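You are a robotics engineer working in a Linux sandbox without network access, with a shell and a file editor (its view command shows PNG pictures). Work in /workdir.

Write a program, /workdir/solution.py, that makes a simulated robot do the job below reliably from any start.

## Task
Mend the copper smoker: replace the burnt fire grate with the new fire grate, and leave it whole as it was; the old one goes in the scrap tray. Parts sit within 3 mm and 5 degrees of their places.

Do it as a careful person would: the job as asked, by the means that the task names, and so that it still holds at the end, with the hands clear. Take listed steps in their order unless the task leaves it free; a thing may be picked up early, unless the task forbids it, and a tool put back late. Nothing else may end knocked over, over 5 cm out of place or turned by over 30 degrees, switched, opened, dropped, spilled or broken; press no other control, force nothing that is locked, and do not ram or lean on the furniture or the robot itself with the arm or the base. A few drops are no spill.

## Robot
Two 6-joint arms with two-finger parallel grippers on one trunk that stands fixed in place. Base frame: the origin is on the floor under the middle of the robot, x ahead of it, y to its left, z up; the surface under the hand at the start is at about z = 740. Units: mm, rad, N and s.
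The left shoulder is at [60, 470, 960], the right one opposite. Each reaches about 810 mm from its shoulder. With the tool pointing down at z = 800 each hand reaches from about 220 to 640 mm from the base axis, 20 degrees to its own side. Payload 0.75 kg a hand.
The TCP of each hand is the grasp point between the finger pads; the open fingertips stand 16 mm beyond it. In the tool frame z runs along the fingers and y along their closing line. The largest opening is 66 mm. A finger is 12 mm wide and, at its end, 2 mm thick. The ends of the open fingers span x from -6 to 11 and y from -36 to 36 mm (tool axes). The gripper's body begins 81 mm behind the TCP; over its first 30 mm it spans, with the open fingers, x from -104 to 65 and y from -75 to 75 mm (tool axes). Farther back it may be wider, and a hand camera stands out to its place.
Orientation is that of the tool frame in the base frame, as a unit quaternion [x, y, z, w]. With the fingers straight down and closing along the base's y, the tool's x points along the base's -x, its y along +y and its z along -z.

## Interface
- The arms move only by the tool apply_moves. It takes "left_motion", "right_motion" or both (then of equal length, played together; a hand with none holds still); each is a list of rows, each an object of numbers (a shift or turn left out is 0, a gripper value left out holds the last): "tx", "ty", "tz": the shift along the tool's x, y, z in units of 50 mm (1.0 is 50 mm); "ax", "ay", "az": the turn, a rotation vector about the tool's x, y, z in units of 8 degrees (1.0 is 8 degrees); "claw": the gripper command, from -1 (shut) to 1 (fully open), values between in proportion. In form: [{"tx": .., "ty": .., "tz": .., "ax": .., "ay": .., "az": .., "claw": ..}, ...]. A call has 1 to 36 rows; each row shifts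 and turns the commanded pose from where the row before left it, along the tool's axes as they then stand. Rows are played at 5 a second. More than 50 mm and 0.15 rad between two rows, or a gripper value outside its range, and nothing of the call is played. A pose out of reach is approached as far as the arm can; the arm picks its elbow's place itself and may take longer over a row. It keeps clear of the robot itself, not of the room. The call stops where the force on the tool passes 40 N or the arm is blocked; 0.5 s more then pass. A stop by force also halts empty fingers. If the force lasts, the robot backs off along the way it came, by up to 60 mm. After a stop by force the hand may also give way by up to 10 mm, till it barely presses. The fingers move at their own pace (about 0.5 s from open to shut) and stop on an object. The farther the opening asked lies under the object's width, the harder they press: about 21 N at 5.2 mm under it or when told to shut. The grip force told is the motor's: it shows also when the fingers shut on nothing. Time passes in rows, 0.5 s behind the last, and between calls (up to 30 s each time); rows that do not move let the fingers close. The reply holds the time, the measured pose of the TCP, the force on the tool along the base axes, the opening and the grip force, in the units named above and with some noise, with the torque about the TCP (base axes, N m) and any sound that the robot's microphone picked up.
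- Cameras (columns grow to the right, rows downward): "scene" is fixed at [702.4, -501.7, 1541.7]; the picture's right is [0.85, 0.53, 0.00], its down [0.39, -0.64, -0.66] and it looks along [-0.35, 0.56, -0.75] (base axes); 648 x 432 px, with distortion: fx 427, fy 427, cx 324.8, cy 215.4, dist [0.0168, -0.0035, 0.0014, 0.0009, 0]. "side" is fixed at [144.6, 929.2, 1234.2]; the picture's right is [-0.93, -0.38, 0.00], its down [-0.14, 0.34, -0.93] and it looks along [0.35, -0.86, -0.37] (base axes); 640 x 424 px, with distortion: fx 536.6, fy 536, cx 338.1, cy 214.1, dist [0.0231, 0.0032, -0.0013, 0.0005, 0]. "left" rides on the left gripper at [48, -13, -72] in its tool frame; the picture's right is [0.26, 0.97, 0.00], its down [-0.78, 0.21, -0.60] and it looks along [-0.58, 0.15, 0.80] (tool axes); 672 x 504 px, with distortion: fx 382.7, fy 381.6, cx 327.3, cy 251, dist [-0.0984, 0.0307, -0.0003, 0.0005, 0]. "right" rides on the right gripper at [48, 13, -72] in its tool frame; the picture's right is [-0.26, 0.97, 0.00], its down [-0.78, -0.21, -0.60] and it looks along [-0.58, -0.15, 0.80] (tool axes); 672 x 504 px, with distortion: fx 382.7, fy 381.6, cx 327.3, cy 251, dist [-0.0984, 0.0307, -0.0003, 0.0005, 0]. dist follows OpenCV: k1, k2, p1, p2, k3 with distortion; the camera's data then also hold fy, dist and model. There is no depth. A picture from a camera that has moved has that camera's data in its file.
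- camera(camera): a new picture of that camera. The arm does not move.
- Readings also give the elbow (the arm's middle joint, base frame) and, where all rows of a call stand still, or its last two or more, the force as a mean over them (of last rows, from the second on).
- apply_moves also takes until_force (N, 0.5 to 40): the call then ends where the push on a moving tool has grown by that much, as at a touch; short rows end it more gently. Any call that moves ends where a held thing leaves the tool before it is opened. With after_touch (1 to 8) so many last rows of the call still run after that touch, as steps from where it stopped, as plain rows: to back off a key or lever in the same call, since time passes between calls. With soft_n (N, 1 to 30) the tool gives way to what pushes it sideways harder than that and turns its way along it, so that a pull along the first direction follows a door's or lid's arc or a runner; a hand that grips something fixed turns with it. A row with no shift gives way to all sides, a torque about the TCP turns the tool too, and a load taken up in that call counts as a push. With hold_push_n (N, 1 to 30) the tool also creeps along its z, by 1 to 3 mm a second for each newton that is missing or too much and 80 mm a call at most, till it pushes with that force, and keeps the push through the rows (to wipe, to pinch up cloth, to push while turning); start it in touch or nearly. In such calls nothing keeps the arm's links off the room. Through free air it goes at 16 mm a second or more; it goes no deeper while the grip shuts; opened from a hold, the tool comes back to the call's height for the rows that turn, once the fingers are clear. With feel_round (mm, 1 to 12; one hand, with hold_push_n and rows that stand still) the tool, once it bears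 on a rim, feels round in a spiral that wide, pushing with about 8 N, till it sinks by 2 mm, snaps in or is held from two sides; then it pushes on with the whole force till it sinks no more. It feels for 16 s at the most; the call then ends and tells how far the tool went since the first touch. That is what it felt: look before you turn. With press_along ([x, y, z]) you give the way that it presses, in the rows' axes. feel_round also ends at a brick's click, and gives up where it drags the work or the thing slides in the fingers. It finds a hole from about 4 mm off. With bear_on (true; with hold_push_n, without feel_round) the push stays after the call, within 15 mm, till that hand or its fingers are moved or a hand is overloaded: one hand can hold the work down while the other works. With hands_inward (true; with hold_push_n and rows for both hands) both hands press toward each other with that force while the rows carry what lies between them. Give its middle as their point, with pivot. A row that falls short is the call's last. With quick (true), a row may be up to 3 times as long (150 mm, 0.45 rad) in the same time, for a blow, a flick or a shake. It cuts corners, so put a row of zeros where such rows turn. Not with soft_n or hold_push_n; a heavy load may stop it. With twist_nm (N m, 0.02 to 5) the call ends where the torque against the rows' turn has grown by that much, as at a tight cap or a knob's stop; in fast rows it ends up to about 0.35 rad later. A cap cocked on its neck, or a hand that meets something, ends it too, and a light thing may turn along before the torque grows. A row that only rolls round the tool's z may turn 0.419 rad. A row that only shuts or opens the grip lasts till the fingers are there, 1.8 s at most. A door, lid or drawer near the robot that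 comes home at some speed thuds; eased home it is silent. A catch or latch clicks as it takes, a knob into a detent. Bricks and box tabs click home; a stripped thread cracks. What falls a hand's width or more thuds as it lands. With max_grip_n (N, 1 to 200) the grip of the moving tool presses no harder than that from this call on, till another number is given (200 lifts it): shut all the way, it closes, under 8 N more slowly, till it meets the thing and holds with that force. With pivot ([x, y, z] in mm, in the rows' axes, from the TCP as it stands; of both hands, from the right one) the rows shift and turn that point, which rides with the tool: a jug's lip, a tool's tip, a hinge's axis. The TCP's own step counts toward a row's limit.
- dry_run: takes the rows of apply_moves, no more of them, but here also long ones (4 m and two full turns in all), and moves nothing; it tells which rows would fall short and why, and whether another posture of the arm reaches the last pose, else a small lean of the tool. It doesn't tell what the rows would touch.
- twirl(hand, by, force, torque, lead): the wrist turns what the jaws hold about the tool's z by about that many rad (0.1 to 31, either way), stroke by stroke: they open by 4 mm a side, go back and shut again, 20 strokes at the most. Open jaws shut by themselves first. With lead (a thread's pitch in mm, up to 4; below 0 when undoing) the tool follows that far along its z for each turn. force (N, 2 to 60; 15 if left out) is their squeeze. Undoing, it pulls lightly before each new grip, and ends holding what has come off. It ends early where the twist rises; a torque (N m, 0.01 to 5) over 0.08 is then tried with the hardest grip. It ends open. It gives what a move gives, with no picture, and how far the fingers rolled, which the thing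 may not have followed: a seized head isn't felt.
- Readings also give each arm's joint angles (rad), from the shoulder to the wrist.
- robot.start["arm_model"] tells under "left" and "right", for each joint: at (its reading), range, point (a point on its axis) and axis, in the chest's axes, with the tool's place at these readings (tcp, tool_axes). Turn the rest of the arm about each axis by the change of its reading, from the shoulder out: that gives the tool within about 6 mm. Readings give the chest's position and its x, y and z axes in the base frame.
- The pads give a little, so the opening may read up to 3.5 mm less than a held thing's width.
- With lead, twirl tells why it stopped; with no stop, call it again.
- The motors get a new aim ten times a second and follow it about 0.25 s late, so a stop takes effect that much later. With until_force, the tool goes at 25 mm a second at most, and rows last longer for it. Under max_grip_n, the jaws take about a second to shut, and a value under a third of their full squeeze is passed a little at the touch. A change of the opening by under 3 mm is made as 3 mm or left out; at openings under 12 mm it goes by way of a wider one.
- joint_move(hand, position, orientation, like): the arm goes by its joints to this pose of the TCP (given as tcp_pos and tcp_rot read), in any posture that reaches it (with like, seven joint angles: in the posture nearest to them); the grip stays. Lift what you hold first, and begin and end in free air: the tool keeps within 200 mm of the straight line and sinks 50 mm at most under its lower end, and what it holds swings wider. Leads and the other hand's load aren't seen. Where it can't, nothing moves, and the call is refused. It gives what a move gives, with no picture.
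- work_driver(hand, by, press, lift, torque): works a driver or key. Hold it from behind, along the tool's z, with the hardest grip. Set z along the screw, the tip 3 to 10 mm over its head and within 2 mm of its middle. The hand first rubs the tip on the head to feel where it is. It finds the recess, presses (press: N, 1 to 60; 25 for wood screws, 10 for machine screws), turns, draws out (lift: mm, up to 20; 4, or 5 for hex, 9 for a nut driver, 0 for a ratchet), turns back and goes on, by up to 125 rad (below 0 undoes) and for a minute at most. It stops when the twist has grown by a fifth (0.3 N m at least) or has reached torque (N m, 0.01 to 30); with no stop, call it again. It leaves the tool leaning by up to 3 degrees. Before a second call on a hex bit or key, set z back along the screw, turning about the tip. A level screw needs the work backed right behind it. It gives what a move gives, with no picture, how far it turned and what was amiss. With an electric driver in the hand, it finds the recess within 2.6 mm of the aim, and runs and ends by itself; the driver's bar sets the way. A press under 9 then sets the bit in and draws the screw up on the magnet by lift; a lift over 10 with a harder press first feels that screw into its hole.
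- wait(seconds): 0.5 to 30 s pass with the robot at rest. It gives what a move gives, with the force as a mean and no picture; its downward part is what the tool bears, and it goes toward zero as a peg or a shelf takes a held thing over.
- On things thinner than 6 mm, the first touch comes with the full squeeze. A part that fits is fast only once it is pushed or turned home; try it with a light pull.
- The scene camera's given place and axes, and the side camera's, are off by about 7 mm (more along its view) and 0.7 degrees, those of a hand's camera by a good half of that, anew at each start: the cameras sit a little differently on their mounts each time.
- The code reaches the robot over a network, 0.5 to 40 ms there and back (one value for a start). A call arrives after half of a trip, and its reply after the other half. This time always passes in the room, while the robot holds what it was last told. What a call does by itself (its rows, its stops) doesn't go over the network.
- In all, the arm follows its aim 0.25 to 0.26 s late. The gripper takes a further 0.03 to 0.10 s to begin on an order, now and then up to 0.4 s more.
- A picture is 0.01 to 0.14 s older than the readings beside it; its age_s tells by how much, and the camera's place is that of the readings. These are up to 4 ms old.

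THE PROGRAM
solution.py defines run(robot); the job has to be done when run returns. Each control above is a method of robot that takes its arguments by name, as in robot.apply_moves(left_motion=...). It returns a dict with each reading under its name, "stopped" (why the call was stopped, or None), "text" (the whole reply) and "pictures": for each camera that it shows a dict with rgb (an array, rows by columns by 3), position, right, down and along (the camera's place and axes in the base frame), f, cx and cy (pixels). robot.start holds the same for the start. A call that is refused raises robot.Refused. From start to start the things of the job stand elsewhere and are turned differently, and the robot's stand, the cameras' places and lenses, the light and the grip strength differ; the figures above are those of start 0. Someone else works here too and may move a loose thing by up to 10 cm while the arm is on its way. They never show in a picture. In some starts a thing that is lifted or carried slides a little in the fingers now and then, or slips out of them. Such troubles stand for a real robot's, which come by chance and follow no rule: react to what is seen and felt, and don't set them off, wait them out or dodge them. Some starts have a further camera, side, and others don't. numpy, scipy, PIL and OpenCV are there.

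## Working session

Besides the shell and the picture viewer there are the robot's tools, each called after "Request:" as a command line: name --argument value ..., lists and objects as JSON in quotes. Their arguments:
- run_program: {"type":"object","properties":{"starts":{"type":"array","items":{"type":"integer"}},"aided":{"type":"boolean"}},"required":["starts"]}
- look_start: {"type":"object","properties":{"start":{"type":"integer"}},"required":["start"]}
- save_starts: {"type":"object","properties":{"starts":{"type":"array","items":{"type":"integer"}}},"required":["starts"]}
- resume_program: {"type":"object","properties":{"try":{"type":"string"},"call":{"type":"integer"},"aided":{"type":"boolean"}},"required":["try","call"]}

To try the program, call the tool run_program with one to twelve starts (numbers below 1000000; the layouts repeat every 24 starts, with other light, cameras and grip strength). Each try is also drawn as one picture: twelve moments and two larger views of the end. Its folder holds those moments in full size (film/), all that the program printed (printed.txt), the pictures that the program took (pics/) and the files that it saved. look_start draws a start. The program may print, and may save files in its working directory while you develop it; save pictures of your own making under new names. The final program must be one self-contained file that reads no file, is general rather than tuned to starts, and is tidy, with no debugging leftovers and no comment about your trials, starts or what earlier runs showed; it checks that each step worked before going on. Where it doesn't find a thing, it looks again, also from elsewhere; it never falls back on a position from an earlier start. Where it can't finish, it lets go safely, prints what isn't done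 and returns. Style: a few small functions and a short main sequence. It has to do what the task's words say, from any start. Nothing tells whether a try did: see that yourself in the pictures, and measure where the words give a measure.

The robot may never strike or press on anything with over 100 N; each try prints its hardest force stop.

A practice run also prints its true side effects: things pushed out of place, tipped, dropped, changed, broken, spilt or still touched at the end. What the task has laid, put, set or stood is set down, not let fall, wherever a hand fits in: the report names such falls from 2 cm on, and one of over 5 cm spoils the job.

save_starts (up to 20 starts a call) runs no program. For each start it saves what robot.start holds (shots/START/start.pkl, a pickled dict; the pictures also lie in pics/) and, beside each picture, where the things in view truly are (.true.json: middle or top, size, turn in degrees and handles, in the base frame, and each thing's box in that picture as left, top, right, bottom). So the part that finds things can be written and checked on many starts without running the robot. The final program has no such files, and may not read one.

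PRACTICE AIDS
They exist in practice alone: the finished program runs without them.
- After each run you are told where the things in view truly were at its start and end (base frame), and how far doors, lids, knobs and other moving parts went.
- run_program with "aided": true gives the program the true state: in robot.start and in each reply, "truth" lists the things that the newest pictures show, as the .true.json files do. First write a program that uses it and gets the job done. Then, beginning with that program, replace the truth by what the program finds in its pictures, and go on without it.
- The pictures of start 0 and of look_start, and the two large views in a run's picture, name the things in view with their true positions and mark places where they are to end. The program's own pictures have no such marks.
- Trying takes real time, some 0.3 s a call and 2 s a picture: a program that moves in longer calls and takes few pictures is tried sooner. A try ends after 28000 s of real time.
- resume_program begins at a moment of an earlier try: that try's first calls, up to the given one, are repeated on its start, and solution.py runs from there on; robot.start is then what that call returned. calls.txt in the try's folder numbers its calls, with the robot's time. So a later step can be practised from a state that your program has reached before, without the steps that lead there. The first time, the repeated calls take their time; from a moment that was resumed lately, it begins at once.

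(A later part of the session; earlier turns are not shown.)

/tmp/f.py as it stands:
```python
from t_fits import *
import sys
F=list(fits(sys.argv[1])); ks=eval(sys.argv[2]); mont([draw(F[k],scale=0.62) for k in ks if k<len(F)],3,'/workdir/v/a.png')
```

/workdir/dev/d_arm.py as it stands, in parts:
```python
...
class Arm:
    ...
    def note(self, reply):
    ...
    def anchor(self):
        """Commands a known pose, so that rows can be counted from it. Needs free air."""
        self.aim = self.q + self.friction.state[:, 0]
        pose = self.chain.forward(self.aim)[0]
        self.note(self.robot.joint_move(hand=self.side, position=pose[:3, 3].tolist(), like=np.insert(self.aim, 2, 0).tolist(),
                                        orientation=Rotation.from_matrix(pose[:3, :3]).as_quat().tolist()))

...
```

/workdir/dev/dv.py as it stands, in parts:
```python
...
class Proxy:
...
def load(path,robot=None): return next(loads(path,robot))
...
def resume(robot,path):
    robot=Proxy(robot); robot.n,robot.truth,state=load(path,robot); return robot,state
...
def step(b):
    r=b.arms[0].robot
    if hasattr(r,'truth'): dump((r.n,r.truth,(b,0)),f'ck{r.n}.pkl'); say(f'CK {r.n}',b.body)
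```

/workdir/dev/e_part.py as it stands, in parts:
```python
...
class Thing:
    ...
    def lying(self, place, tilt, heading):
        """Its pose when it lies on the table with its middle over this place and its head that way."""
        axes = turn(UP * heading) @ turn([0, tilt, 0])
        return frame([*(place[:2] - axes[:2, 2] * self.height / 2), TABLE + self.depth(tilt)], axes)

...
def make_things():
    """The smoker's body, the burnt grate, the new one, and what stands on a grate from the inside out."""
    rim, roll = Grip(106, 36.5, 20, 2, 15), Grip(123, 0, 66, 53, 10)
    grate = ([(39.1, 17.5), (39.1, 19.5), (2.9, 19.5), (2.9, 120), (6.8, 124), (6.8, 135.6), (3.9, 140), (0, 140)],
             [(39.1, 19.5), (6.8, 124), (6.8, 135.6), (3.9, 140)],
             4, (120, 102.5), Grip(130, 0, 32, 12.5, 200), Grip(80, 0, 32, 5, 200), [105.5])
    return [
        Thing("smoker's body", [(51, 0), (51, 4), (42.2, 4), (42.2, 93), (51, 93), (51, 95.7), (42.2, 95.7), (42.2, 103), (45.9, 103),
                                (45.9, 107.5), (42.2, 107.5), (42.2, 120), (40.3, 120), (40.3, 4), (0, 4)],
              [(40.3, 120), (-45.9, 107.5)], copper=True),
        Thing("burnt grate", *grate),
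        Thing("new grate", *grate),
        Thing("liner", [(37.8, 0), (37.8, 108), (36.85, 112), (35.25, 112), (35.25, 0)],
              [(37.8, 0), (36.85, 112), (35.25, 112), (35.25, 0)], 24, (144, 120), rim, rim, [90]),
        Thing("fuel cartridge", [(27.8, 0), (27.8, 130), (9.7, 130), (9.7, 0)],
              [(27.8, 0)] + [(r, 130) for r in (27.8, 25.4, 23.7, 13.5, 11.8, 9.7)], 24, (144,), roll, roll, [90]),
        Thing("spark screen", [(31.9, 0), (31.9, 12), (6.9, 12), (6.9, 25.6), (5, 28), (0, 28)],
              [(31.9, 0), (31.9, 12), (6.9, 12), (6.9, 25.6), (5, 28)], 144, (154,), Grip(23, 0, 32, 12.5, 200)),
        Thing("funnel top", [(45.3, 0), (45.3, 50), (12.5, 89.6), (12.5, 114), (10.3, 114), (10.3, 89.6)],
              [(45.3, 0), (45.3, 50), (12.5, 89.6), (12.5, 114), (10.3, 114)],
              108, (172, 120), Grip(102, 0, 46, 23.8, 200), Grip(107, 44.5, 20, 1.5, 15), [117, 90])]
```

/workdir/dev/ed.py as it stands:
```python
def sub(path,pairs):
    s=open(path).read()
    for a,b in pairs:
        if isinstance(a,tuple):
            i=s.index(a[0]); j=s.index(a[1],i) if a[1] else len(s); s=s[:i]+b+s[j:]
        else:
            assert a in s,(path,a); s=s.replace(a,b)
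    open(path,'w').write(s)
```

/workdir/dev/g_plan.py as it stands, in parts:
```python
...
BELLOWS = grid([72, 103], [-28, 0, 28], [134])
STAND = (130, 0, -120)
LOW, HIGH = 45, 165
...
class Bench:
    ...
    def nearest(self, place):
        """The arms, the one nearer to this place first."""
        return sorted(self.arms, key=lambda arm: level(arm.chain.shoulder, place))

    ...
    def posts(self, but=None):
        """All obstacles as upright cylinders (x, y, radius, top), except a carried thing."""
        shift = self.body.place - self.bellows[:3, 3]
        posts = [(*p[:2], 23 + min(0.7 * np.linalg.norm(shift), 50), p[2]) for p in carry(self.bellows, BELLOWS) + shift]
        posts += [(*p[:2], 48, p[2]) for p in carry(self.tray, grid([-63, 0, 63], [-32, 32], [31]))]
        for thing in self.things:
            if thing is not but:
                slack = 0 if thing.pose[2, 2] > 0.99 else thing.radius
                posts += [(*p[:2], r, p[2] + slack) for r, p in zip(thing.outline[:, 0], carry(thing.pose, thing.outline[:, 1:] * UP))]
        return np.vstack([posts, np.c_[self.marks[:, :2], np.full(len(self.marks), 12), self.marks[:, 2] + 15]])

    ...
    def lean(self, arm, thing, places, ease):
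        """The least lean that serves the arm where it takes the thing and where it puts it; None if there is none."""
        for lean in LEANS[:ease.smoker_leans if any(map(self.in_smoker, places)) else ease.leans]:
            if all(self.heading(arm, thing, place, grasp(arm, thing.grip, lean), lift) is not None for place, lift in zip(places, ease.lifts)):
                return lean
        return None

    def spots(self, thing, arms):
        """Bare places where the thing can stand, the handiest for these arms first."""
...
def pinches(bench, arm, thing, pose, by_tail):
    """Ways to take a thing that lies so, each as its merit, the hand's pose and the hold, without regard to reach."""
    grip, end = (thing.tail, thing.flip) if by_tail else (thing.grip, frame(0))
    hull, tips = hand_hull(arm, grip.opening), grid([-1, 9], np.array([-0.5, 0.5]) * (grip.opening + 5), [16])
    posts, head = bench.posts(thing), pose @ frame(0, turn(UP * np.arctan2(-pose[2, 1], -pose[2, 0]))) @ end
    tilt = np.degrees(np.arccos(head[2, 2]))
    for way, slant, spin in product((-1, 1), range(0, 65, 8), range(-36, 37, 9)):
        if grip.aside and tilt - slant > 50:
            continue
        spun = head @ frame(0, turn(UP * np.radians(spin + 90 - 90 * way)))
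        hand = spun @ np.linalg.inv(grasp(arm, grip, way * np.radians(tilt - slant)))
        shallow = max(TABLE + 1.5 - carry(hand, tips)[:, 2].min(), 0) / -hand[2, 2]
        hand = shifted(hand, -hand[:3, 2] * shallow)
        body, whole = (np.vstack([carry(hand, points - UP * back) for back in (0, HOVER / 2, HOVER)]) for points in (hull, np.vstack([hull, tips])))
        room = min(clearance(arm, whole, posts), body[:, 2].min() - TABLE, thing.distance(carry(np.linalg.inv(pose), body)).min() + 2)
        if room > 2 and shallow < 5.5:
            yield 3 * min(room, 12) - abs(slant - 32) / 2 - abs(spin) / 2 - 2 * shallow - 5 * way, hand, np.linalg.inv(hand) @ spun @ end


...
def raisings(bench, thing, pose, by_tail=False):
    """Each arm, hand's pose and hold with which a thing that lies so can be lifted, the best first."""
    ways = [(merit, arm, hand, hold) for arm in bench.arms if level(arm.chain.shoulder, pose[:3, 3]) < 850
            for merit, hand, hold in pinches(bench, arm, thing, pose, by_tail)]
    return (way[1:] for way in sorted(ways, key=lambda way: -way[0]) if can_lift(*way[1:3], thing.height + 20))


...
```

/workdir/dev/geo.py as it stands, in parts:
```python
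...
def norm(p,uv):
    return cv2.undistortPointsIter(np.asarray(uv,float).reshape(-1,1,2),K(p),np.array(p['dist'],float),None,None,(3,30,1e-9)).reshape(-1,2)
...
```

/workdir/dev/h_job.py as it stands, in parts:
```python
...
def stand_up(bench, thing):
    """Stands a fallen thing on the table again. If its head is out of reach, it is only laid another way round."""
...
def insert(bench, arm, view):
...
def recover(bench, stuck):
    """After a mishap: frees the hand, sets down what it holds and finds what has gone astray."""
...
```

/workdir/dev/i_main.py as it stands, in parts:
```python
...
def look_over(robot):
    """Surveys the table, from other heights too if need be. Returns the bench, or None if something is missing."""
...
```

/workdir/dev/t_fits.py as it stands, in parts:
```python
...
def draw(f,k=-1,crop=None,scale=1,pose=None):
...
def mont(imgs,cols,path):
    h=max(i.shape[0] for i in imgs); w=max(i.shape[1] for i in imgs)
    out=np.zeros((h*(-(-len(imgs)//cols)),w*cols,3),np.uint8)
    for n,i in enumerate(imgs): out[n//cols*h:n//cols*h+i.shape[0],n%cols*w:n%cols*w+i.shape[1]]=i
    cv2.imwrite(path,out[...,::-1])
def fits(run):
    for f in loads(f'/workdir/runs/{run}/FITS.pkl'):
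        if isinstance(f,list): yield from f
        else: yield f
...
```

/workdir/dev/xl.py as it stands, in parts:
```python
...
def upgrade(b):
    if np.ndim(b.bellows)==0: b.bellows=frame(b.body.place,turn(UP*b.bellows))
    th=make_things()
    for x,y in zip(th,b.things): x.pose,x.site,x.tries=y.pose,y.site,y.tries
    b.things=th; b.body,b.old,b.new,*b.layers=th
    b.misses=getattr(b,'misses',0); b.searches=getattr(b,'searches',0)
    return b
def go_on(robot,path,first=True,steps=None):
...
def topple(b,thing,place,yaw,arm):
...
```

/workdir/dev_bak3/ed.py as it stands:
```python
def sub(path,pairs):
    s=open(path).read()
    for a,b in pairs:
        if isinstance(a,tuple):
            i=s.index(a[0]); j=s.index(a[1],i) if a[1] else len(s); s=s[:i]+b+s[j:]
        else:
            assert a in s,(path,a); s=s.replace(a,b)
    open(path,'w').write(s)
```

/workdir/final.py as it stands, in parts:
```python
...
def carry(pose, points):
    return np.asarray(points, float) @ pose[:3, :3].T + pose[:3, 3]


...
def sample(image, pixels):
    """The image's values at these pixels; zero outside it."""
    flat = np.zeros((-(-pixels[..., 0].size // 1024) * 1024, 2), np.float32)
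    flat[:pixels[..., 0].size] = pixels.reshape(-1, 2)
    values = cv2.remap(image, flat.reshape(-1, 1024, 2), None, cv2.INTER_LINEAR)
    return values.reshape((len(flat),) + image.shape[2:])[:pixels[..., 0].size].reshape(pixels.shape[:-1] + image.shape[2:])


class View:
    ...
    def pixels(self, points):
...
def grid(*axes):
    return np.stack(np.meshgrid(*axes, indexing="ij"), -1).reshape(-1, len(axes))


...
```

View /workdir/v/a.png

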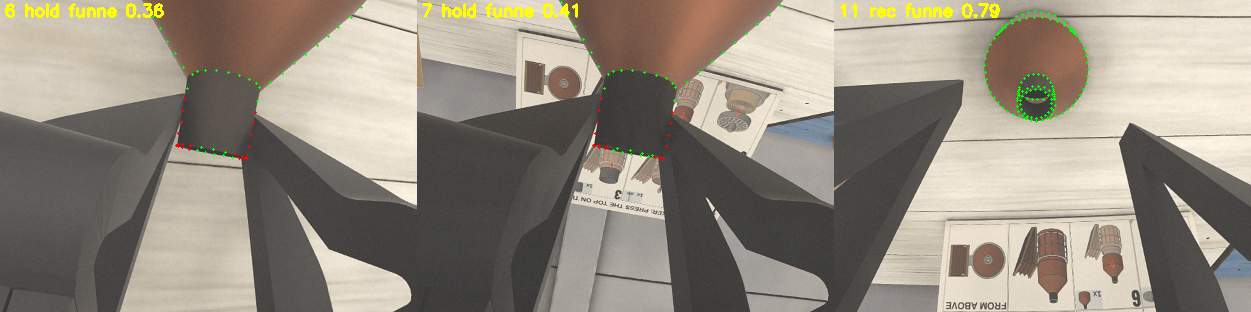

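```bash
cd /workdir && cat > solution.py <<'E'
import sys; sys.path.insert(0,'/workdir/dev')
from xl import *
import traceback
def run(robot):
    robot=Proxy(robot); b=look_over(robot); th=b.new
    arm=b.nearest(th.place)[0]
    r=np.random.default_rng(int(th.place[0]))
    place=next(p for p in b.spots(th,[arm]) if b.lean(arm,th,[th.place,p],EASES[1]) is not None)
    try:
        try: topple(b,th,place[:2],r.uniform(0,6.28),arm)
        except Trouble as e: print('T',e); th.site='lost'; arm.anchor()
        dv.step(b); recover(b,False)
        for _ in range(3):
            if th.site=='lying': dv.step(b); stand_up(b,th)
    except Exception: print(traceback.format_exc()[-300:])
E
```

```text
(no output)
```

Request:
run_program --starts '[40,44,51,55]' --aided true

```text
start 40: the program ran to its end; ended at 278 s after 124 calls; force stops 0; side effects: none; picture: runs/054_start40/film.png
truly, at the start (base frame, mm): copper smoker middle [454.0, 116.0, 807.0], turned -16.0 degrees; new fire grate middle [573.0, -72.0, 810.0], turned -171.0 degrees; smoker funnel top middle [422.0, 125.0, 905.0], turned -16.0 degrees; scrap tray top [422.0, -335.0, 744.0], turned -62.0 degrees; scrap tray middle [422.0, -335.0, 757.0], turned -62.0 degrees
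truly, at the end (base frame, mm): copper smoker middle [454.0, 116.0, 807.0], turned -16.0 degrees; new fire grate middle [424.0, -265.0, 778.0], turned -162.0 degrees; smoker funnel top middle [422.0, 125.0, 905.0], turned -16.0 degrees; scrap tray top [422.0, -335.0, 744.0], turned -62.0 degrees; scrap tray middle [422.0, -335.0, 757.0], turned -62.0 degrees
hold before 12.9
    ~~~~~~~~~~^^^^^^^
  File "/workdir/dev/h_job.py", line 137, in take_stock
    hunt(bench, thing, views)
    ~~~~^^^^^^^^^^^^^^^^^^^^^
  File "/workdir/dev/h_job.py", line 111, in hunt
    raise Impasse(f"the {thing.name} is nowhere to be seen")
d_arm.Impasse: the new grate is nowhere to be seen

start 44: the program ran to its end; ended at 324 s after 133 calls; force stops 0; side effects: none; picture: runs/054_start44/film.png
truly, at the start (base frame, mm): copper smoker middle [439.0, 83.0, 807.0], turned -39.0 degrees; new fire grate middle [612.0, -31.0, 810.0], turned -99.0 degrees; smoker funnel top middle [413.0, 104.0, 905.0], turned -39.0 degrees; scrap tray top [513.0, -348.0, 744.0], turned -73.0 degrees; smoker leaflet middle [686.0, 291.0, 873.0], turned -85.0 degrees
truly, at the end (base frame, mm): copper smoker middle [439.0, 83.0, 807.0], turned -39.0 degrees; new fire grate middle [356.0, -154.0, 810.0], turned -79.0 degrees; smoker funnel top middle [413.0, 104.0, 905.0], turned -39.0 degrees; scrap tray top [513.0, -348.0, 744.0], turned -73.0 degrees; scrap tray middle [513.0, -348.0, 757.0], turned -73.0 degrees; smoker leaflet middle [686.0, 291.0, 873.0], turned -85.0 degrees
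T the right arm cannot reach [ 327. -290.  852.]

start 51: the program ran to its end; ended at 314 s after 132 calls; force stops 0; side effects: none; picture: runs/054_start51/film.png
truly, at the start (base frame, mm): copper smoker middle [405.0, 123.0, 807.0], turned -14.0 degrees; new fire grate middle [388.0, -60.0, 810.0], turned -149.0 degrees; fuel cartridge middle [372.0, 131.0, 829.0], turned -14.0 degrees; spark screen middle [372.0, 131.0, 898.0], turned -14.0 degrees; smoker funnel top middle [372.0, 131.0, 905.0], turned -14.0 degrees; scrap tray top [540.0, -308.0, 744.0], turned -73.0 degrees; smoker leaflet middle [693.0, 230.0, 873.0], turned -98.0 degrees; scrap tray middle [540.0, -308.0, 757.0], turned -73.0 degrees
truly, at the end (base frame, mm): copper smoker middle [405.0, 123.0, 807.0], turned -14.0 degrees; new fire grate middle [338.0, -171.0, 810.0], turned -153.0 degrees; smoker funnel top middle [372.0, 131.0, 905.0], turned -14.0 degrees; scrap tray top [540.0, -308.0, 744.0], turned -73.0 degrees; scrap tray middle [540.0, -308.0, 757.0], turned -73.0 degrees
T the right arm cannot reach [ 286. -238.  870.]

start 55: the program ran to its end; ended at 283 s after 124 calls; force stops 0; side effects: cs grate is still touched; picture: runs/054_start55/film.png
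truly, at the start (base frame, mm): copper smoker middle [476.0, 207.0, 807.0], turned -8.0 degrees; new fire grate middle [586.0, -99.0, 810.0], turned 134.0 degrees; smoker funnel top middle [443.0, 211.0, 905.0], turned -8.0 degrees; scrap tray top [391.0, -289.0, 744.0], turned -76.0 degrees; scrap tray middle [391.0, -289.0, 757.0], turned -76.0 degrees
truly, at the end (base frame, mm): copper smoker middle [476.0, 207.0, 807.0], turned -8.0 degrees; new fire grate middle [233.0, -142.0, 802.0], turned 139.0 degrees; smoker funnel top middle [443.0, 211.0, 905.0], turned -8.0 degrees; scrap tray top [391.0, -289.0, 744.0], turned -76.0 degrees; scrap tray middle [391.0, -289.0, 757.0], turned -76.0 degrees
  !! 69 None {} ["right hand out of reach, approached as far as the arm can: row 17 (row 17: the arm would meet the robot's body; short by 4.0 mm and 0.017 rad)"]
hold before 12.6
    ~~~~~~~~~~^^^^^^^
  File "/workdir/dev/h_job.py", line 137, in take_stock
    hunt(bench, thing, views)
    ~~~~^^^^^^^^^^^^^^^^^^^^^
  File "/workdir/dev/h_job.py", line 111, in hunt
    raise Impasse(f"the {thing.name} is nowhere to be seen")
d_arm.Impasse: the new grate is nowhere to be seen
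```

```bash
cd /workdir && for d in runs/054_*; do echo $d; sed -n '/^CK/,$p' $d/log.txt | grep -v "^low" | cut -c1-130; done
```

```text
runs/054_start40
CK 73 smo
hunt new @401.1 100.3 744.0 d(401.1 100.3 744.0) t(0.0 0.0) 0.00
hunt new @410.5 135.9 863.0 d(410.5 135.9 863.0) t(-0.0 0.0) 0.14
hunt new @416.2 123.3 839.5 d(416.2 123.3 839.5) t(0.0 -0.0) 0.16
hunt new @396.7 -227.7 738.8 d(396.7 -227.7 738.8) t(-0.0 0.1) 0.15
hunt new @396.4 -198.2 783.0 d(396.4 -198.2 783.0) t(17.7 -52.5) 0.28
hunt new @470.3 61.3 742.5 d(470.3 61.3 742.5) t(0.0 -0.0) 0.27
hunt new @396.2 -197.8 783.5 d(396.2 -197.8 783.5) t(17.5 -52.3) 0.28
runs/054_start44
CK 69 smo
hold new @359.1 -150.8 786.4 d(-0.1 -0.0 -0.0) t(0.2 -0.4) 0.44 F(-2.8 -0.7 -3.4) n73 
hold new @357.7 -154.0 786.5 d(-0.1 -0.1 -0.0) t(-0.1 -0.3) 0.46 F(3.3 4.5 -3.0) n75 
hunt new @394.9 80.2 744.0 d(394.9 80.2 744.0) t(0.0 0.0) 0.00
hunt new @400.3 96.6 861.3 d(400.3 96.6 861.3) t(-0.0 0.0) 0.15
hunt new @428.2 121.2 843.7 d(428.2 121.2 843.7) t(-0.0 0.0) 0.16
hunt new @355.1 -155.3 739.1 d(355.1 -155.3 739.1) t(0.3 0.0) 0.69
FOUND None new F(-5.0 -6.9 -7.4) n131  true 356.0 -154.0 740.0 t0 body 413.0 104.1 740.0 t0 me 355.1 -155.3 739.1
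rec new @355.0 -155.2 740.2 d(-0.1 0.1 0.2) t(0.0 -0.1) 0.78
FOUND table new F(1.3 2.0 4.8) n133  true 356.0 -154.0 740.0 t0 body 413.0 104.1 740.0 t0 me 355.0 -155.2 740.2
runs/054_start51
CK 68 smo
hold new @353.1 -158.4 782.4 d(-0.0 -0.1 -0.3) t(0.5 -0.2) 0.85 F(4.1 3.8 0.3) n72 
hold new @340.7 -172.9 784.3 d(-0.1 0.0 0.0) t(-0.1 -0.1) 0.83 F(9.6 8.1 -1.2) n74 
hunt new @353.2 110.7 744.0 d(353.2 110.7 744.0) t(0.0 0.0) 0.00
hunt new @357.4 128.3 858.1 d(357.4 128.3 858.1) t(-0.0 0.0) 0.14
hunt new @369.9 133.6 839.5 d(369.9 133.6 839.5) t(-0.0 -0.0) 0.18
hunt new @341.0 -171.5 739.3 d(341.0 -171.5 739.3) t(-0.2 -0.0) 0.73
FOUND None new F(-4.8 -5.5 -6.7) n130  true 338.0 -171.0 740.0 t0 body 372.5 131.1 740.0 t0 me 341.0 -171.5 739.3
rec new @341.0 -171.6 738.8 d(0.0 -0.1 -1.2) t(-0.2 0.0) 0.70
FOUND table new F(1.7 0.3 4.1) n132  true 338.0 -171.0 740.0 t0 body 372.5 131.1 740.0 t0 me 341.0 -171.6 738.8
runs/054_start55
CK 73 smo
hunt new @417.6 195.0 744.0 d(417.6 195.0 744.0) t(0.0 0.0) 0.00
hunt new @416.6 222.6 857.2 d(416.6 222.6 857.2) t(-0.0 -0.0) 0.14
hunt new @449.8 226.0 840.5 d(449.8 226.0 840.5) t(0.0 -0.0) 0.16
hunt new @211.2 -328.6 737.4 d(211.2 -328.6 737.4) t(-0.0 -0.0) 0.19
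hunt new @274.9 -231.8 783.4 d(274.9 -231.8 783.4) t(14.9 -53.2) 0.23
hunt new @495.5 164.3 741.3 d(495.5 164.3 741.3) t(0.1 -0.0) 0.27
hunt new @495.2 -204.9 784.4 d(495.2 -204.9 784.4) t(-55.1 -2.8) 0.24
```

```bash
cd /workdir && cat > /tmp/a.py <<'E'
from xl import *
from t_fits import draw,mont
ims=[]
for run,pl in (('054_start40',(424,-265,778)),('054_start55',(233,-142,802))):
    V,b=load(f'/workdir/runs/{run}/stock1.pkl'); th=b.new; pl=np.array(pl,float)
    print([ (k,v['tilt']) for k,v in load(f'/workdir/runs/{run}/ck73.pkl')[1].items() if 'new' in k])
    sc=[sample(v.free,v.pixels(pl[None]))[0]*1/np.linalg.norm(v.eye-pl) for v in V]
    th.pose=th.lying(np.array([418,-262,740.]),np.radians(105.5),np.radians(-71))
    for k in np.argsort(sc)[::-1][:2]: ims.append(draw(('',th,th.pose,0,V,[],0),k,scale=0.8))
mont(ims,2,'/workdir/v/a.png')
E
./py /tmp/a.py
```

```text
[('new fire grate', 91)]
[('new fire grate', 61)]
```

View /workdir/v/a.png

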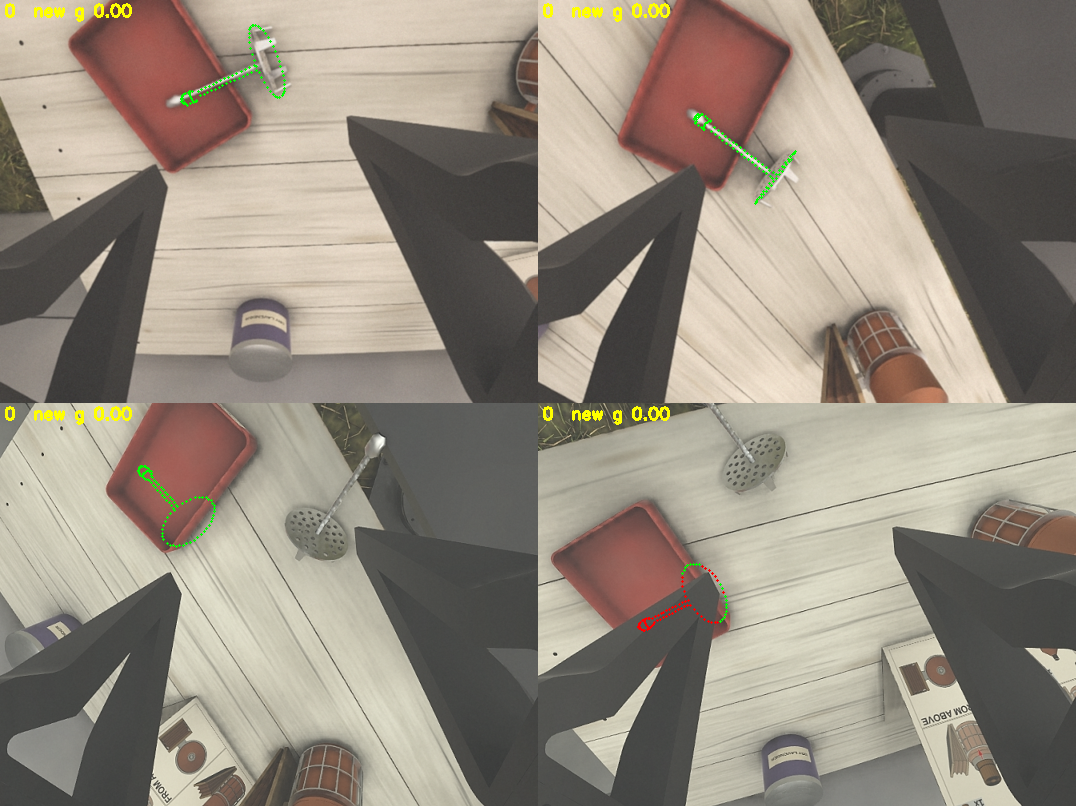

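```bash
cd /workdir && sed -i 's/Grip(80, 0, 32, 5, 200), \[105.5\])/Grip(80, 0, 32, 5, 200), [105.5, 90])/' dev/e_part.py && cat > solution.py <<'E'
import sys; sys.path.insert(0,'/workdir/dev')
from xl import *
def run(robot): go_on(robot,'/workdir/runs/054_start40/ck73.pkl',first=True,steps=2)
E
```

```text
(no output)
```

Request:
resume_program --try "054_start40" --call 73 --aided true

```text
start 40: the program ran to its end; ended at 278 s after 51 calls; force stops 0; side effects: none; picture: runs/055_start40/film.png
truly, at the start (base frame, mm): copper smoker middle [454.0, 116.0, 807.0], turned -16.0 degrees; new fire grate middle [573.0, -72.0, 810.0], turned -171.0 degrees; smoker funnel top middle [422.0, 125.0, 905.0], turned -16.0 degrees; scrap tray top [422.0, -335.0, 744.0], turned -62.0 degrees; scrap tray middle [422.0, -335.0, 757.0], turned -62.0 degrees
truly, at the end (base frame, mm): copper smoker middle [454.0, 116.0, 807.0], turned -16.0 degrees; new fire grate middle [424.0, -265.0, 778.0], turned -162.0 degrees; smoker funnel top middle [422.0, 125.0, 905.0], turned -16.0 degrees; scrap tray top [422.0, -335.0, 744.0], turned -62.0 degrees; scrap tray middle [422.0, -335.0, 757.0], turned -62.0 degrees
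Traceback (most recent call last):
  File "/workdir/dev/xl.py", line 22, in go_on
    step=b.next_step(); dv.step(b); stand_up(b,step[0]) if step[1]=='upright' else carry_on(b,*step)
                                    ~~~~~~~~^^^^^^^^^^^
  File "/workdir/dev/h_job.py", line 335, in stand_up
    (arm, *way), laid = turning(bench, thing)
                        ~~~~~~~^^^^^^^^^^^^^^
  File "/workdir/dev/g_plan.py", line 232, in turning
    raise Impasse(f"no hand can get at the fallen {thing.name}")
d_arm.Impasse: no hand can get at the fallen new grate
```

```bash
cd /workdir && cat runs/055_start40/log.txt | cut -c1-150 | head -30;  ./py /tmp/f.py 055_start40 "range(0,6)"
```

```text
hunt new @401.1 100.3 744.0 d(401.1 100.3 744.0) t(0.0 0.0) 0.00
hunt new @405.7 117.3 857.6 d(405.7 117.3 857.6) t(-0.0 0.0) 0.15
hunt new @415.9 123.7 840.2 d(415.9 123.7 840.2) t(-0.0 -0.0) 0.15
hunt new @408.5 -240.3 736.7 d(408.5 -240.3 736.7) t(0.1 0.0) 0.16
hunt new @397.6 -201.2 778.4 d(397.6 -201.2 778.4) t(16.2 -55.0) 0.48
hunt new @470.3 61.5 743.3 d(470.3 61.5 743.3) t(0.0 -0.0) 0.29
hunt new @397.6 -201.2 778.5 d(397.6 -201.2 778.5) t(16.2 -55.0) 0.48
FOUND lying new F(-6.2 -7.1 -6.8) n124  true 424.0 -265.0 728.0 t91 body 421.8 125.2 740.0 t0 me 397.6 -201.2 778.4
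CK 124 smo
Traceback (most recent call last):
  File "/tmp/f.py", line 3, in <module>
    F=list(fits(sys.argv[1])); ks=eval(sys.argv[2]); mont([draw(F[k],scale=0.62) for k in ks if k<len(F)],3,'/workdir/v/a.png')
  File "/workdir/dev/t_fits.py", line 26, in fits
    for f in loads(f'/workdir/runs/{run}/FITS.pkl'):
             ~~~~~^^^^^^^^^^^^^^^^^^^^^^^^^^^^^^^^^
  File "/workdir/dev/dv.py", line 38, in loads
    with open(path,'rb') as f:
         ~~~~^^^^^^^^^^^
FileNotFoundError: [Errno 2] No such file or directory: '/workdir/runs/055_start40/FITS.pkl'
```

```bash
cd /workdir && ./py - <<'E'
from ed import sub
sub('/workdir/dev/g_plan.py',[
('''        posts += [(*p[:2], 48, p[2]) for p in carry(self.tray, grid([-63, 0, 63], [-32, 32], [31]))]
''','''        posts += [(*p[:2], 17, p[2]) for p in carry(self.tray, TRAY_RIM)]
'''),
('STAND = (130','TRAY_RIM = np.vstack([grid(np.linspace(-93, 93, 10), [-63, 63], [31]), grid([-93, 93], np.linspace(-42, 42, 5), [31])])\nSTAND = (130')])
E
./py - <<'E'
from xl import *
n,tr,(b,_)=load('/workdir/runs/055_start40/ck124.pkl'); upgrade(b)
th=b.new
print([len(list(raisings(b,th,th.pose,t))) for t in (False,True)])
w=next(raisings(b,th,th.pose)); print(w[0].side,w[1].round(2),np.degrees(np.arctan2(-w[2][0,2],-w[2][2,2])))
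E
cat > solution.py <<'E'
import sys; sys.path.insert(0,'/workdir/dev')
from xl import *
def run(robot): go_on(robot,'/workdir/runs/055_start40/ck124.pkl',first=False,steps=1)
E
```

```text
[94, 0]
right [[   0.24   -0.96   -0.15  434.57]
 [  -0.81   -0.28    0.51 -326.72]
 [  -0.53    0.     -0.85  787.35]
 [   0.      0.      0.      1.  ]] -57.99789559602319
```

Request:
resume_program --try "055_start40" --call 124 --aided true

```text
start 40: the program ran to its end; ended at 329 s after 23 calls; force stops 0; side effects: none; picture: runs/056_start40/film.png
truly, at the start (base frame, mm): copper smoker middle [454.0, 116.0, 807.0], turned -16.0 degrees; new fire grate middle [573.0, -72.0, 810.0], turned -171.0 degrees; smoker funnel top middle [422.0, 125.0, 905.0], turned -16.0 degrees; scrap tray top [422.0, -335.0, 744.0], turned -62.0 degrees; scrap tray middle [422.0, -335.0, 757.0], turned -62.0 degrees
truly, at the end (base frame, mm): copper smoker middle [454.0, 116.0, 807.0], turned -16.0 degrees; new fire grate middle [374.0, -154.0, 810.0], turned 170.0 degrees; smoker funnel top middle [422.0, 125.0, 905.0], turned -16.0 degrees; scrap tray top [422.0, -335.0, 744.0], turned -62.0 degrees; scrap tray middle [422.0, -335.0, 757.0], turned -62.0 degrees
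```

```bash
cd /workdir && cat runs/056_start40/log.txt | cut -c1-150 | head -30;  ./py /tmp/f.py 056_start40 "range(0,6)"
```

```text
CK 124 smo
RAISE right [ 435. -327.  787.] [-0.15  0.51 -0.85] True new
lying new @398.4 -201.2 778.5 d(0.7 0.0 0.0) t(16.4 -54.9) 0.68
lying new @398.7 -203.5 779.0 d(0.3 -2.3 0.5) t(16.6 -54.8) 0.52
grip new @399.2 -203.5 779.4 d(0.5 -0.0 0.4) t(16.6 -54.8) 12.80 F(1.0 1.4 -0.7) n135 
hold new @398.6 -203.7 822.2 d(-0.7 0.1 0.0) t(16.5 -54.9) 0.13 F(1.2 0.3 -8.0) n137 
hold new @370.4 -153.4 784.1 d(-0.7 -0.3 -0.3) t(0.2 -0.2) 0.14 F(-6.9 -11.3 0.5) n139 
low new @372.2 -153.7 772.6 d(0.2 2.3 -1.8) t(-0.1 -0.3) 12.80 F(1.1 2.0 2.5) n140 
low new @370.1 -155.8 746.7 d(-1.9 0.2 -1.3) t(0.3 0.1) 12.80 F(0.5 3.1 2.4) n141 
low new @370.0 -156.0 742.5 d(-2.0 0.0 2.5) t(0.3 0.2) 12.80 F(-6.0 -7.8 7.2) n142 
rec new @369.0 -156.9 741.5 d(-1.0 -0.9 -1.0) t(-0.1 -0.0) 0.75
TRUTH table new F(8.1 10.2 0.2) n147  true 374.0 -154.0 740.0 t0 body 421.8 125.2 740.0 t0 me 369.0 -156.9 741.5
```

```bash
cd /workdir && sed -i 's/- 2 \* shallow - 5 \* way, hand/- 2 * shallow + 12 * way, hand/' dev/g_plan.py && cat > solution.py <<'E'
import sys; sys.path.insert(0,'/workdir/dev')
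from xl import *
import traceback
def run(robot):
    robot,(b,_)=resume(robot,'/workdir/runs/055_start40/ck124.pkl'); upgrade(b)
    for a in b.arms: a.robot=robot; a.note(robot.start)
    th=b.new; arm=b.arms[1]
    try:
        stand_up(b,th)
        try: topple(b,th,th.place[:2]+[-20,10],np.radians(10),arm)
        except Trouble as e: print('T',e); th.site='lost'; arm.anchor()
        dv.step(b); recover(b,False)
        for _ in range(3):
            if th.site=='lying': dv.step(b); stand_up(b,th)
    except Exception: print(traceback.format_exc()[-300:])
E
```

```text
(no output)
```

Request:
resume_program --try "055_start40" --call 124 --aided true

```text
start 40: the program ran to its end; ended at 297 s after 6 calls; force stops 0; side effects: none; picture: runs/057_start40/film.png
truly, at the start (base frame, mm): copper smoker middle [454.0, 116.0, 807.0], turned -16.0 degrees; new fire grate middle [573.0, -72.0, 810.0], turned -171.0 degrees; smoker funnel top middle [422.0, 125.0, 905.0], turned -16.0 degrees; scrap tray top [422.0, -335.0, 744.0], turned -62.0 degrees; scrap tray middle [422.0, -335.0, 757.0], turned -62.0 degrees
truly, at the end (base frame, mm): copper smoker middle [454.0, 116.0, 807.0], turned -16.0 degrees; new fire grate middle [424.0, -265.0, 778.0], turned -162.0 degrees; smoker funnel top middle [422.0, 125.0, 905.0], turned -16.0 degrees; scrap tray top [422.0, -335.0, 744.0], turned -62.0 degrees; scrap tray middle [422.0, -335.0, 757.0], turned -62.0 degrees; dry lavender tin middle [840.0, -250.0, 790.0], turned -102.0 degrees
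e 329, in stand_up
    grip_fallen(bench, thing, thing.grip, *way)
    ~~~~~~~~~~~^^^^^^^^^^^^^^^^^^^^^^^^^^^^^^^^
  File "/workdir/dev/h_job.py", line 307, in grip_fallen
    raise Trouble(f"the {thing.name} no longer lies under the hand")
d_arm.Trouble: the new grate no longer lies under the hand
```

```bash
cd /workdir && grep -v "^low" runs/057_start40/log.txt | cut -c1-150 | head -50;  ./py /tmp/f.py 057_start40 "range(-6,0)"
```

```text
RAISE right [ 436. -333.  783.] [-0.15  0.51 -0.85] True new
lying new @397.8 -201.2 778.6 d(0.2 -0.1 0.2) t(16.6 -54.8) 0.49
lying new @398.2 -201.3 778.7 d(0.4 -0.0 0.1) t(16.5 -54.9) 0.27
Traceback (most recent call last):
  File "/tmp/f.py", line 3, in <module>
    F=list(fits(sys.argv[1])); ks=eval(sys.argv[2]); mont([draw(F[k],scale=0.62) for k in ks if k<len(F)],3,'/workdir/v/a.png')
                                                                ~^^^
IndexError: list index out of range
```

```bash
cd /workdir && cat > /tmp/a.py <<'E'
from t_fits import *
F=list(fits('057_start40')); G=list(fits('056_start40')); mont([draw(f,scale=0.8) for f in F[:2]+G[1:3]],2,'/workdir/v/a.png')
E
./py /tmp/a.py; sed -n '/^def fit_edges/,/^def /p' dev/b_see.py
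```

```text
def fit_edges(views, edges_of, state, spread, reaches, copper=False):
    """Bends `state` till the edges that edges_of(view, state) predicts lie on those of the pictures.

    edges_of gives points and tangents in the thing's own axes, and a function from a state to the thing's pose.
    Returns the state and the share of the visible edge points that were met."""
    start, state = np.array(state, float), np.array(state, float)
    for reach in reaches:
        misses, slopes, weights, visible, due = [], [], [], 0, 30
        for view in views:
            points, tangents, pose_of = edges_of(view, state)
            if not len(points):
                continue
            pose = pose_of(state)
            found, across, weight = view.edges(carry(pose, points), tangents @ pose[:3, :3].T, reach, copper)
            here = view.pixels(carry(pose, points))
            visible, due = visible + (sample(view.free, here) > 0.9).sum(), max(due, 0.5 * len(points))
            misses.append(((found - here) * across).sum(1))
            slopes.append(np.transpose([((view.pixels(carry(pose_of(state + d), points)) - here) * across).sum(1) / d.sum()
                                        for d in np.diag(np.multiply(spread, 1e-3))]))
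            weights.append(weight)
        if not misses:
            return state, 0.0
        miss, slope, weight = np.concatenate(misses), np.vstack(slopes), np.concatenate(weights)
        step = np.zeros_like(state)
        for scale in (reach, reach / 2, reach / 3, reach / 4):
            trust = weight / (1 + ((miss - slope @ step) / scale) ** 2) ** 2 * 0.5
            step = np.linalg.solve(slope.T @ (slope * trust[:, None]) + np.diag(np.power(spread, -2.0)),
                                   slope.T @ (miss * trust) + (start - state) / np.square(spread))
        state = state + step
    return state, (weight * (np.abs(miss - slope @ step) < 1.0)).sum() / max(visible, due)


def grid(*axes):
```

View /workdir/v/a.png

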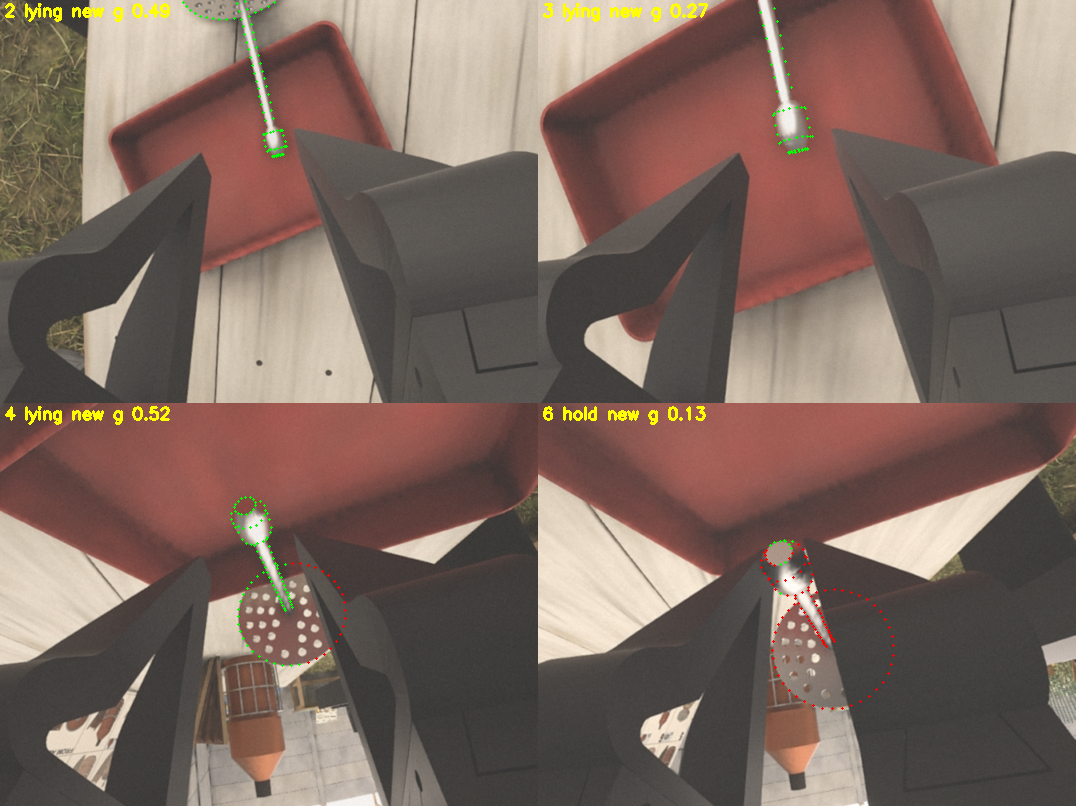

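```bash
cd /workdir && (timeout 550 ./py dev/t_mc3.py 0 4 > /tmp/m1.txt 2>&1 &  timeout 550 ./py dev/t_mc3.py 4 8 > /tmp/m2.txt 2>&1; wait); cat /tmp/m1.txt /tmp/m2.txt | grep "^fun\|^new" | cut -d' ' -f1,2,5- | sed 's/.*\] \(.*\) \[/&/' | awk '{print $1,$2,$(NF-3),$(NF-2)}' | sort | uniq -c | sort -k2,3 | awk '{printf "%s; ",$0}' | tr -s ' '; echo; tail -qn1 /tmp/m1.txt /tmp/m2.txt
```

```text
 1 fun ok slant23 lam101; 1 fun ok slant33 lam85; 1 fun ok slant35 lam93; 1 fun ok slant40 lam77; 2 fun ok slant16 lam101; 2 fun ok slant32 lam85; 2 fun ok slant36 lam85; 1 fun ok-nopark slant16 lam-101; 1 fun ok-nopark slant16 lam-117; 1 fun ok-nopark slant18 lam-109; 1 fun ok-nopark slant24 lam-117; 1 fun ok-nopark slant8 lam-109; 2 fun ok-nopark slant26 lam-109; 2 fun turn slant32 lam85; 1 fun turn-nopark slant0 lam-117; 1 fun turn-nopark slant16 lam-101; 1 fun turn-nopark slant16 lam-117; 1 fun turn-nopark slant30 lam-93; 1 fun turn-nopark slant33 lam-85; 1 fun turn-nopark slant8 lam-117; 1 fun turn-nopark slant8 lam109; 2 fun turn-nopark slant18 lam-101; 4 fun turn-nopark slant8 lam-109; 1 new FAIL 158 413; 1 new ok slant18 lam90; 1 new ok slant32 lam73; 1 new ok slant32 lam74; 1 new ok slant48 lam-58; 1 new ok slant9 lam105; 1 new ok slant9 lam106; 2 new ok slant8 lam98; 3 new ok slant0 lam106; 4 new ok slant24 lam82; 1 new ok-nopark slant9 lam-106; 1 new turn slant0 lam106; 1 new turn slant16 lam90; 1 new turn slant32 lam73; 1 new turn slant32 lam74; 1 new turn slant8 lam98; 1 new turn slant9 lam106; 2 new turn slant12 lam98; 3 new turn slant24 lam82; 2 new turn-nopark slant0 lam-106; 2 new turn-nopark slant9 lam-106; 
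[(('fue', 'FAIL'), 1), (('fue', 'ok'), 11), (('fue', 'turn'), 4), (('fun', 'ok'), 6), (('fun', 'ok-nopark'), 5), (('fun', 'turn-nopark'), 5), (('lin', 'FAIL'), 9), (('lin', 'ok'), 4), (('lin', 'turn'), 3), (('new', 'ok'), 7), (('new', 'ok-nopark'), 1), (('new', 'turn'), 7), (('new', 'turn-nopark'), 1)]
[(('fue', 'FAIL'), 1), (('fue', 'ok'), 9), (('fue', 'turn'), 6), (('fun', 'ok'), 4), (('fun', 'ok-nopark'), 2), (('fun', 'turn'), 2), (('fun', 'turn-nopark'), 8), (('lin', 'FAIL'), 7), (('lin', 'ok'), 4), (('lin', 'turn'), 5), (('new', 'FAIL'), 1), (('new', 'ok'), 8), (('new', 'turn'), 4), (('new', 'turn-nopark'), 3)]
```

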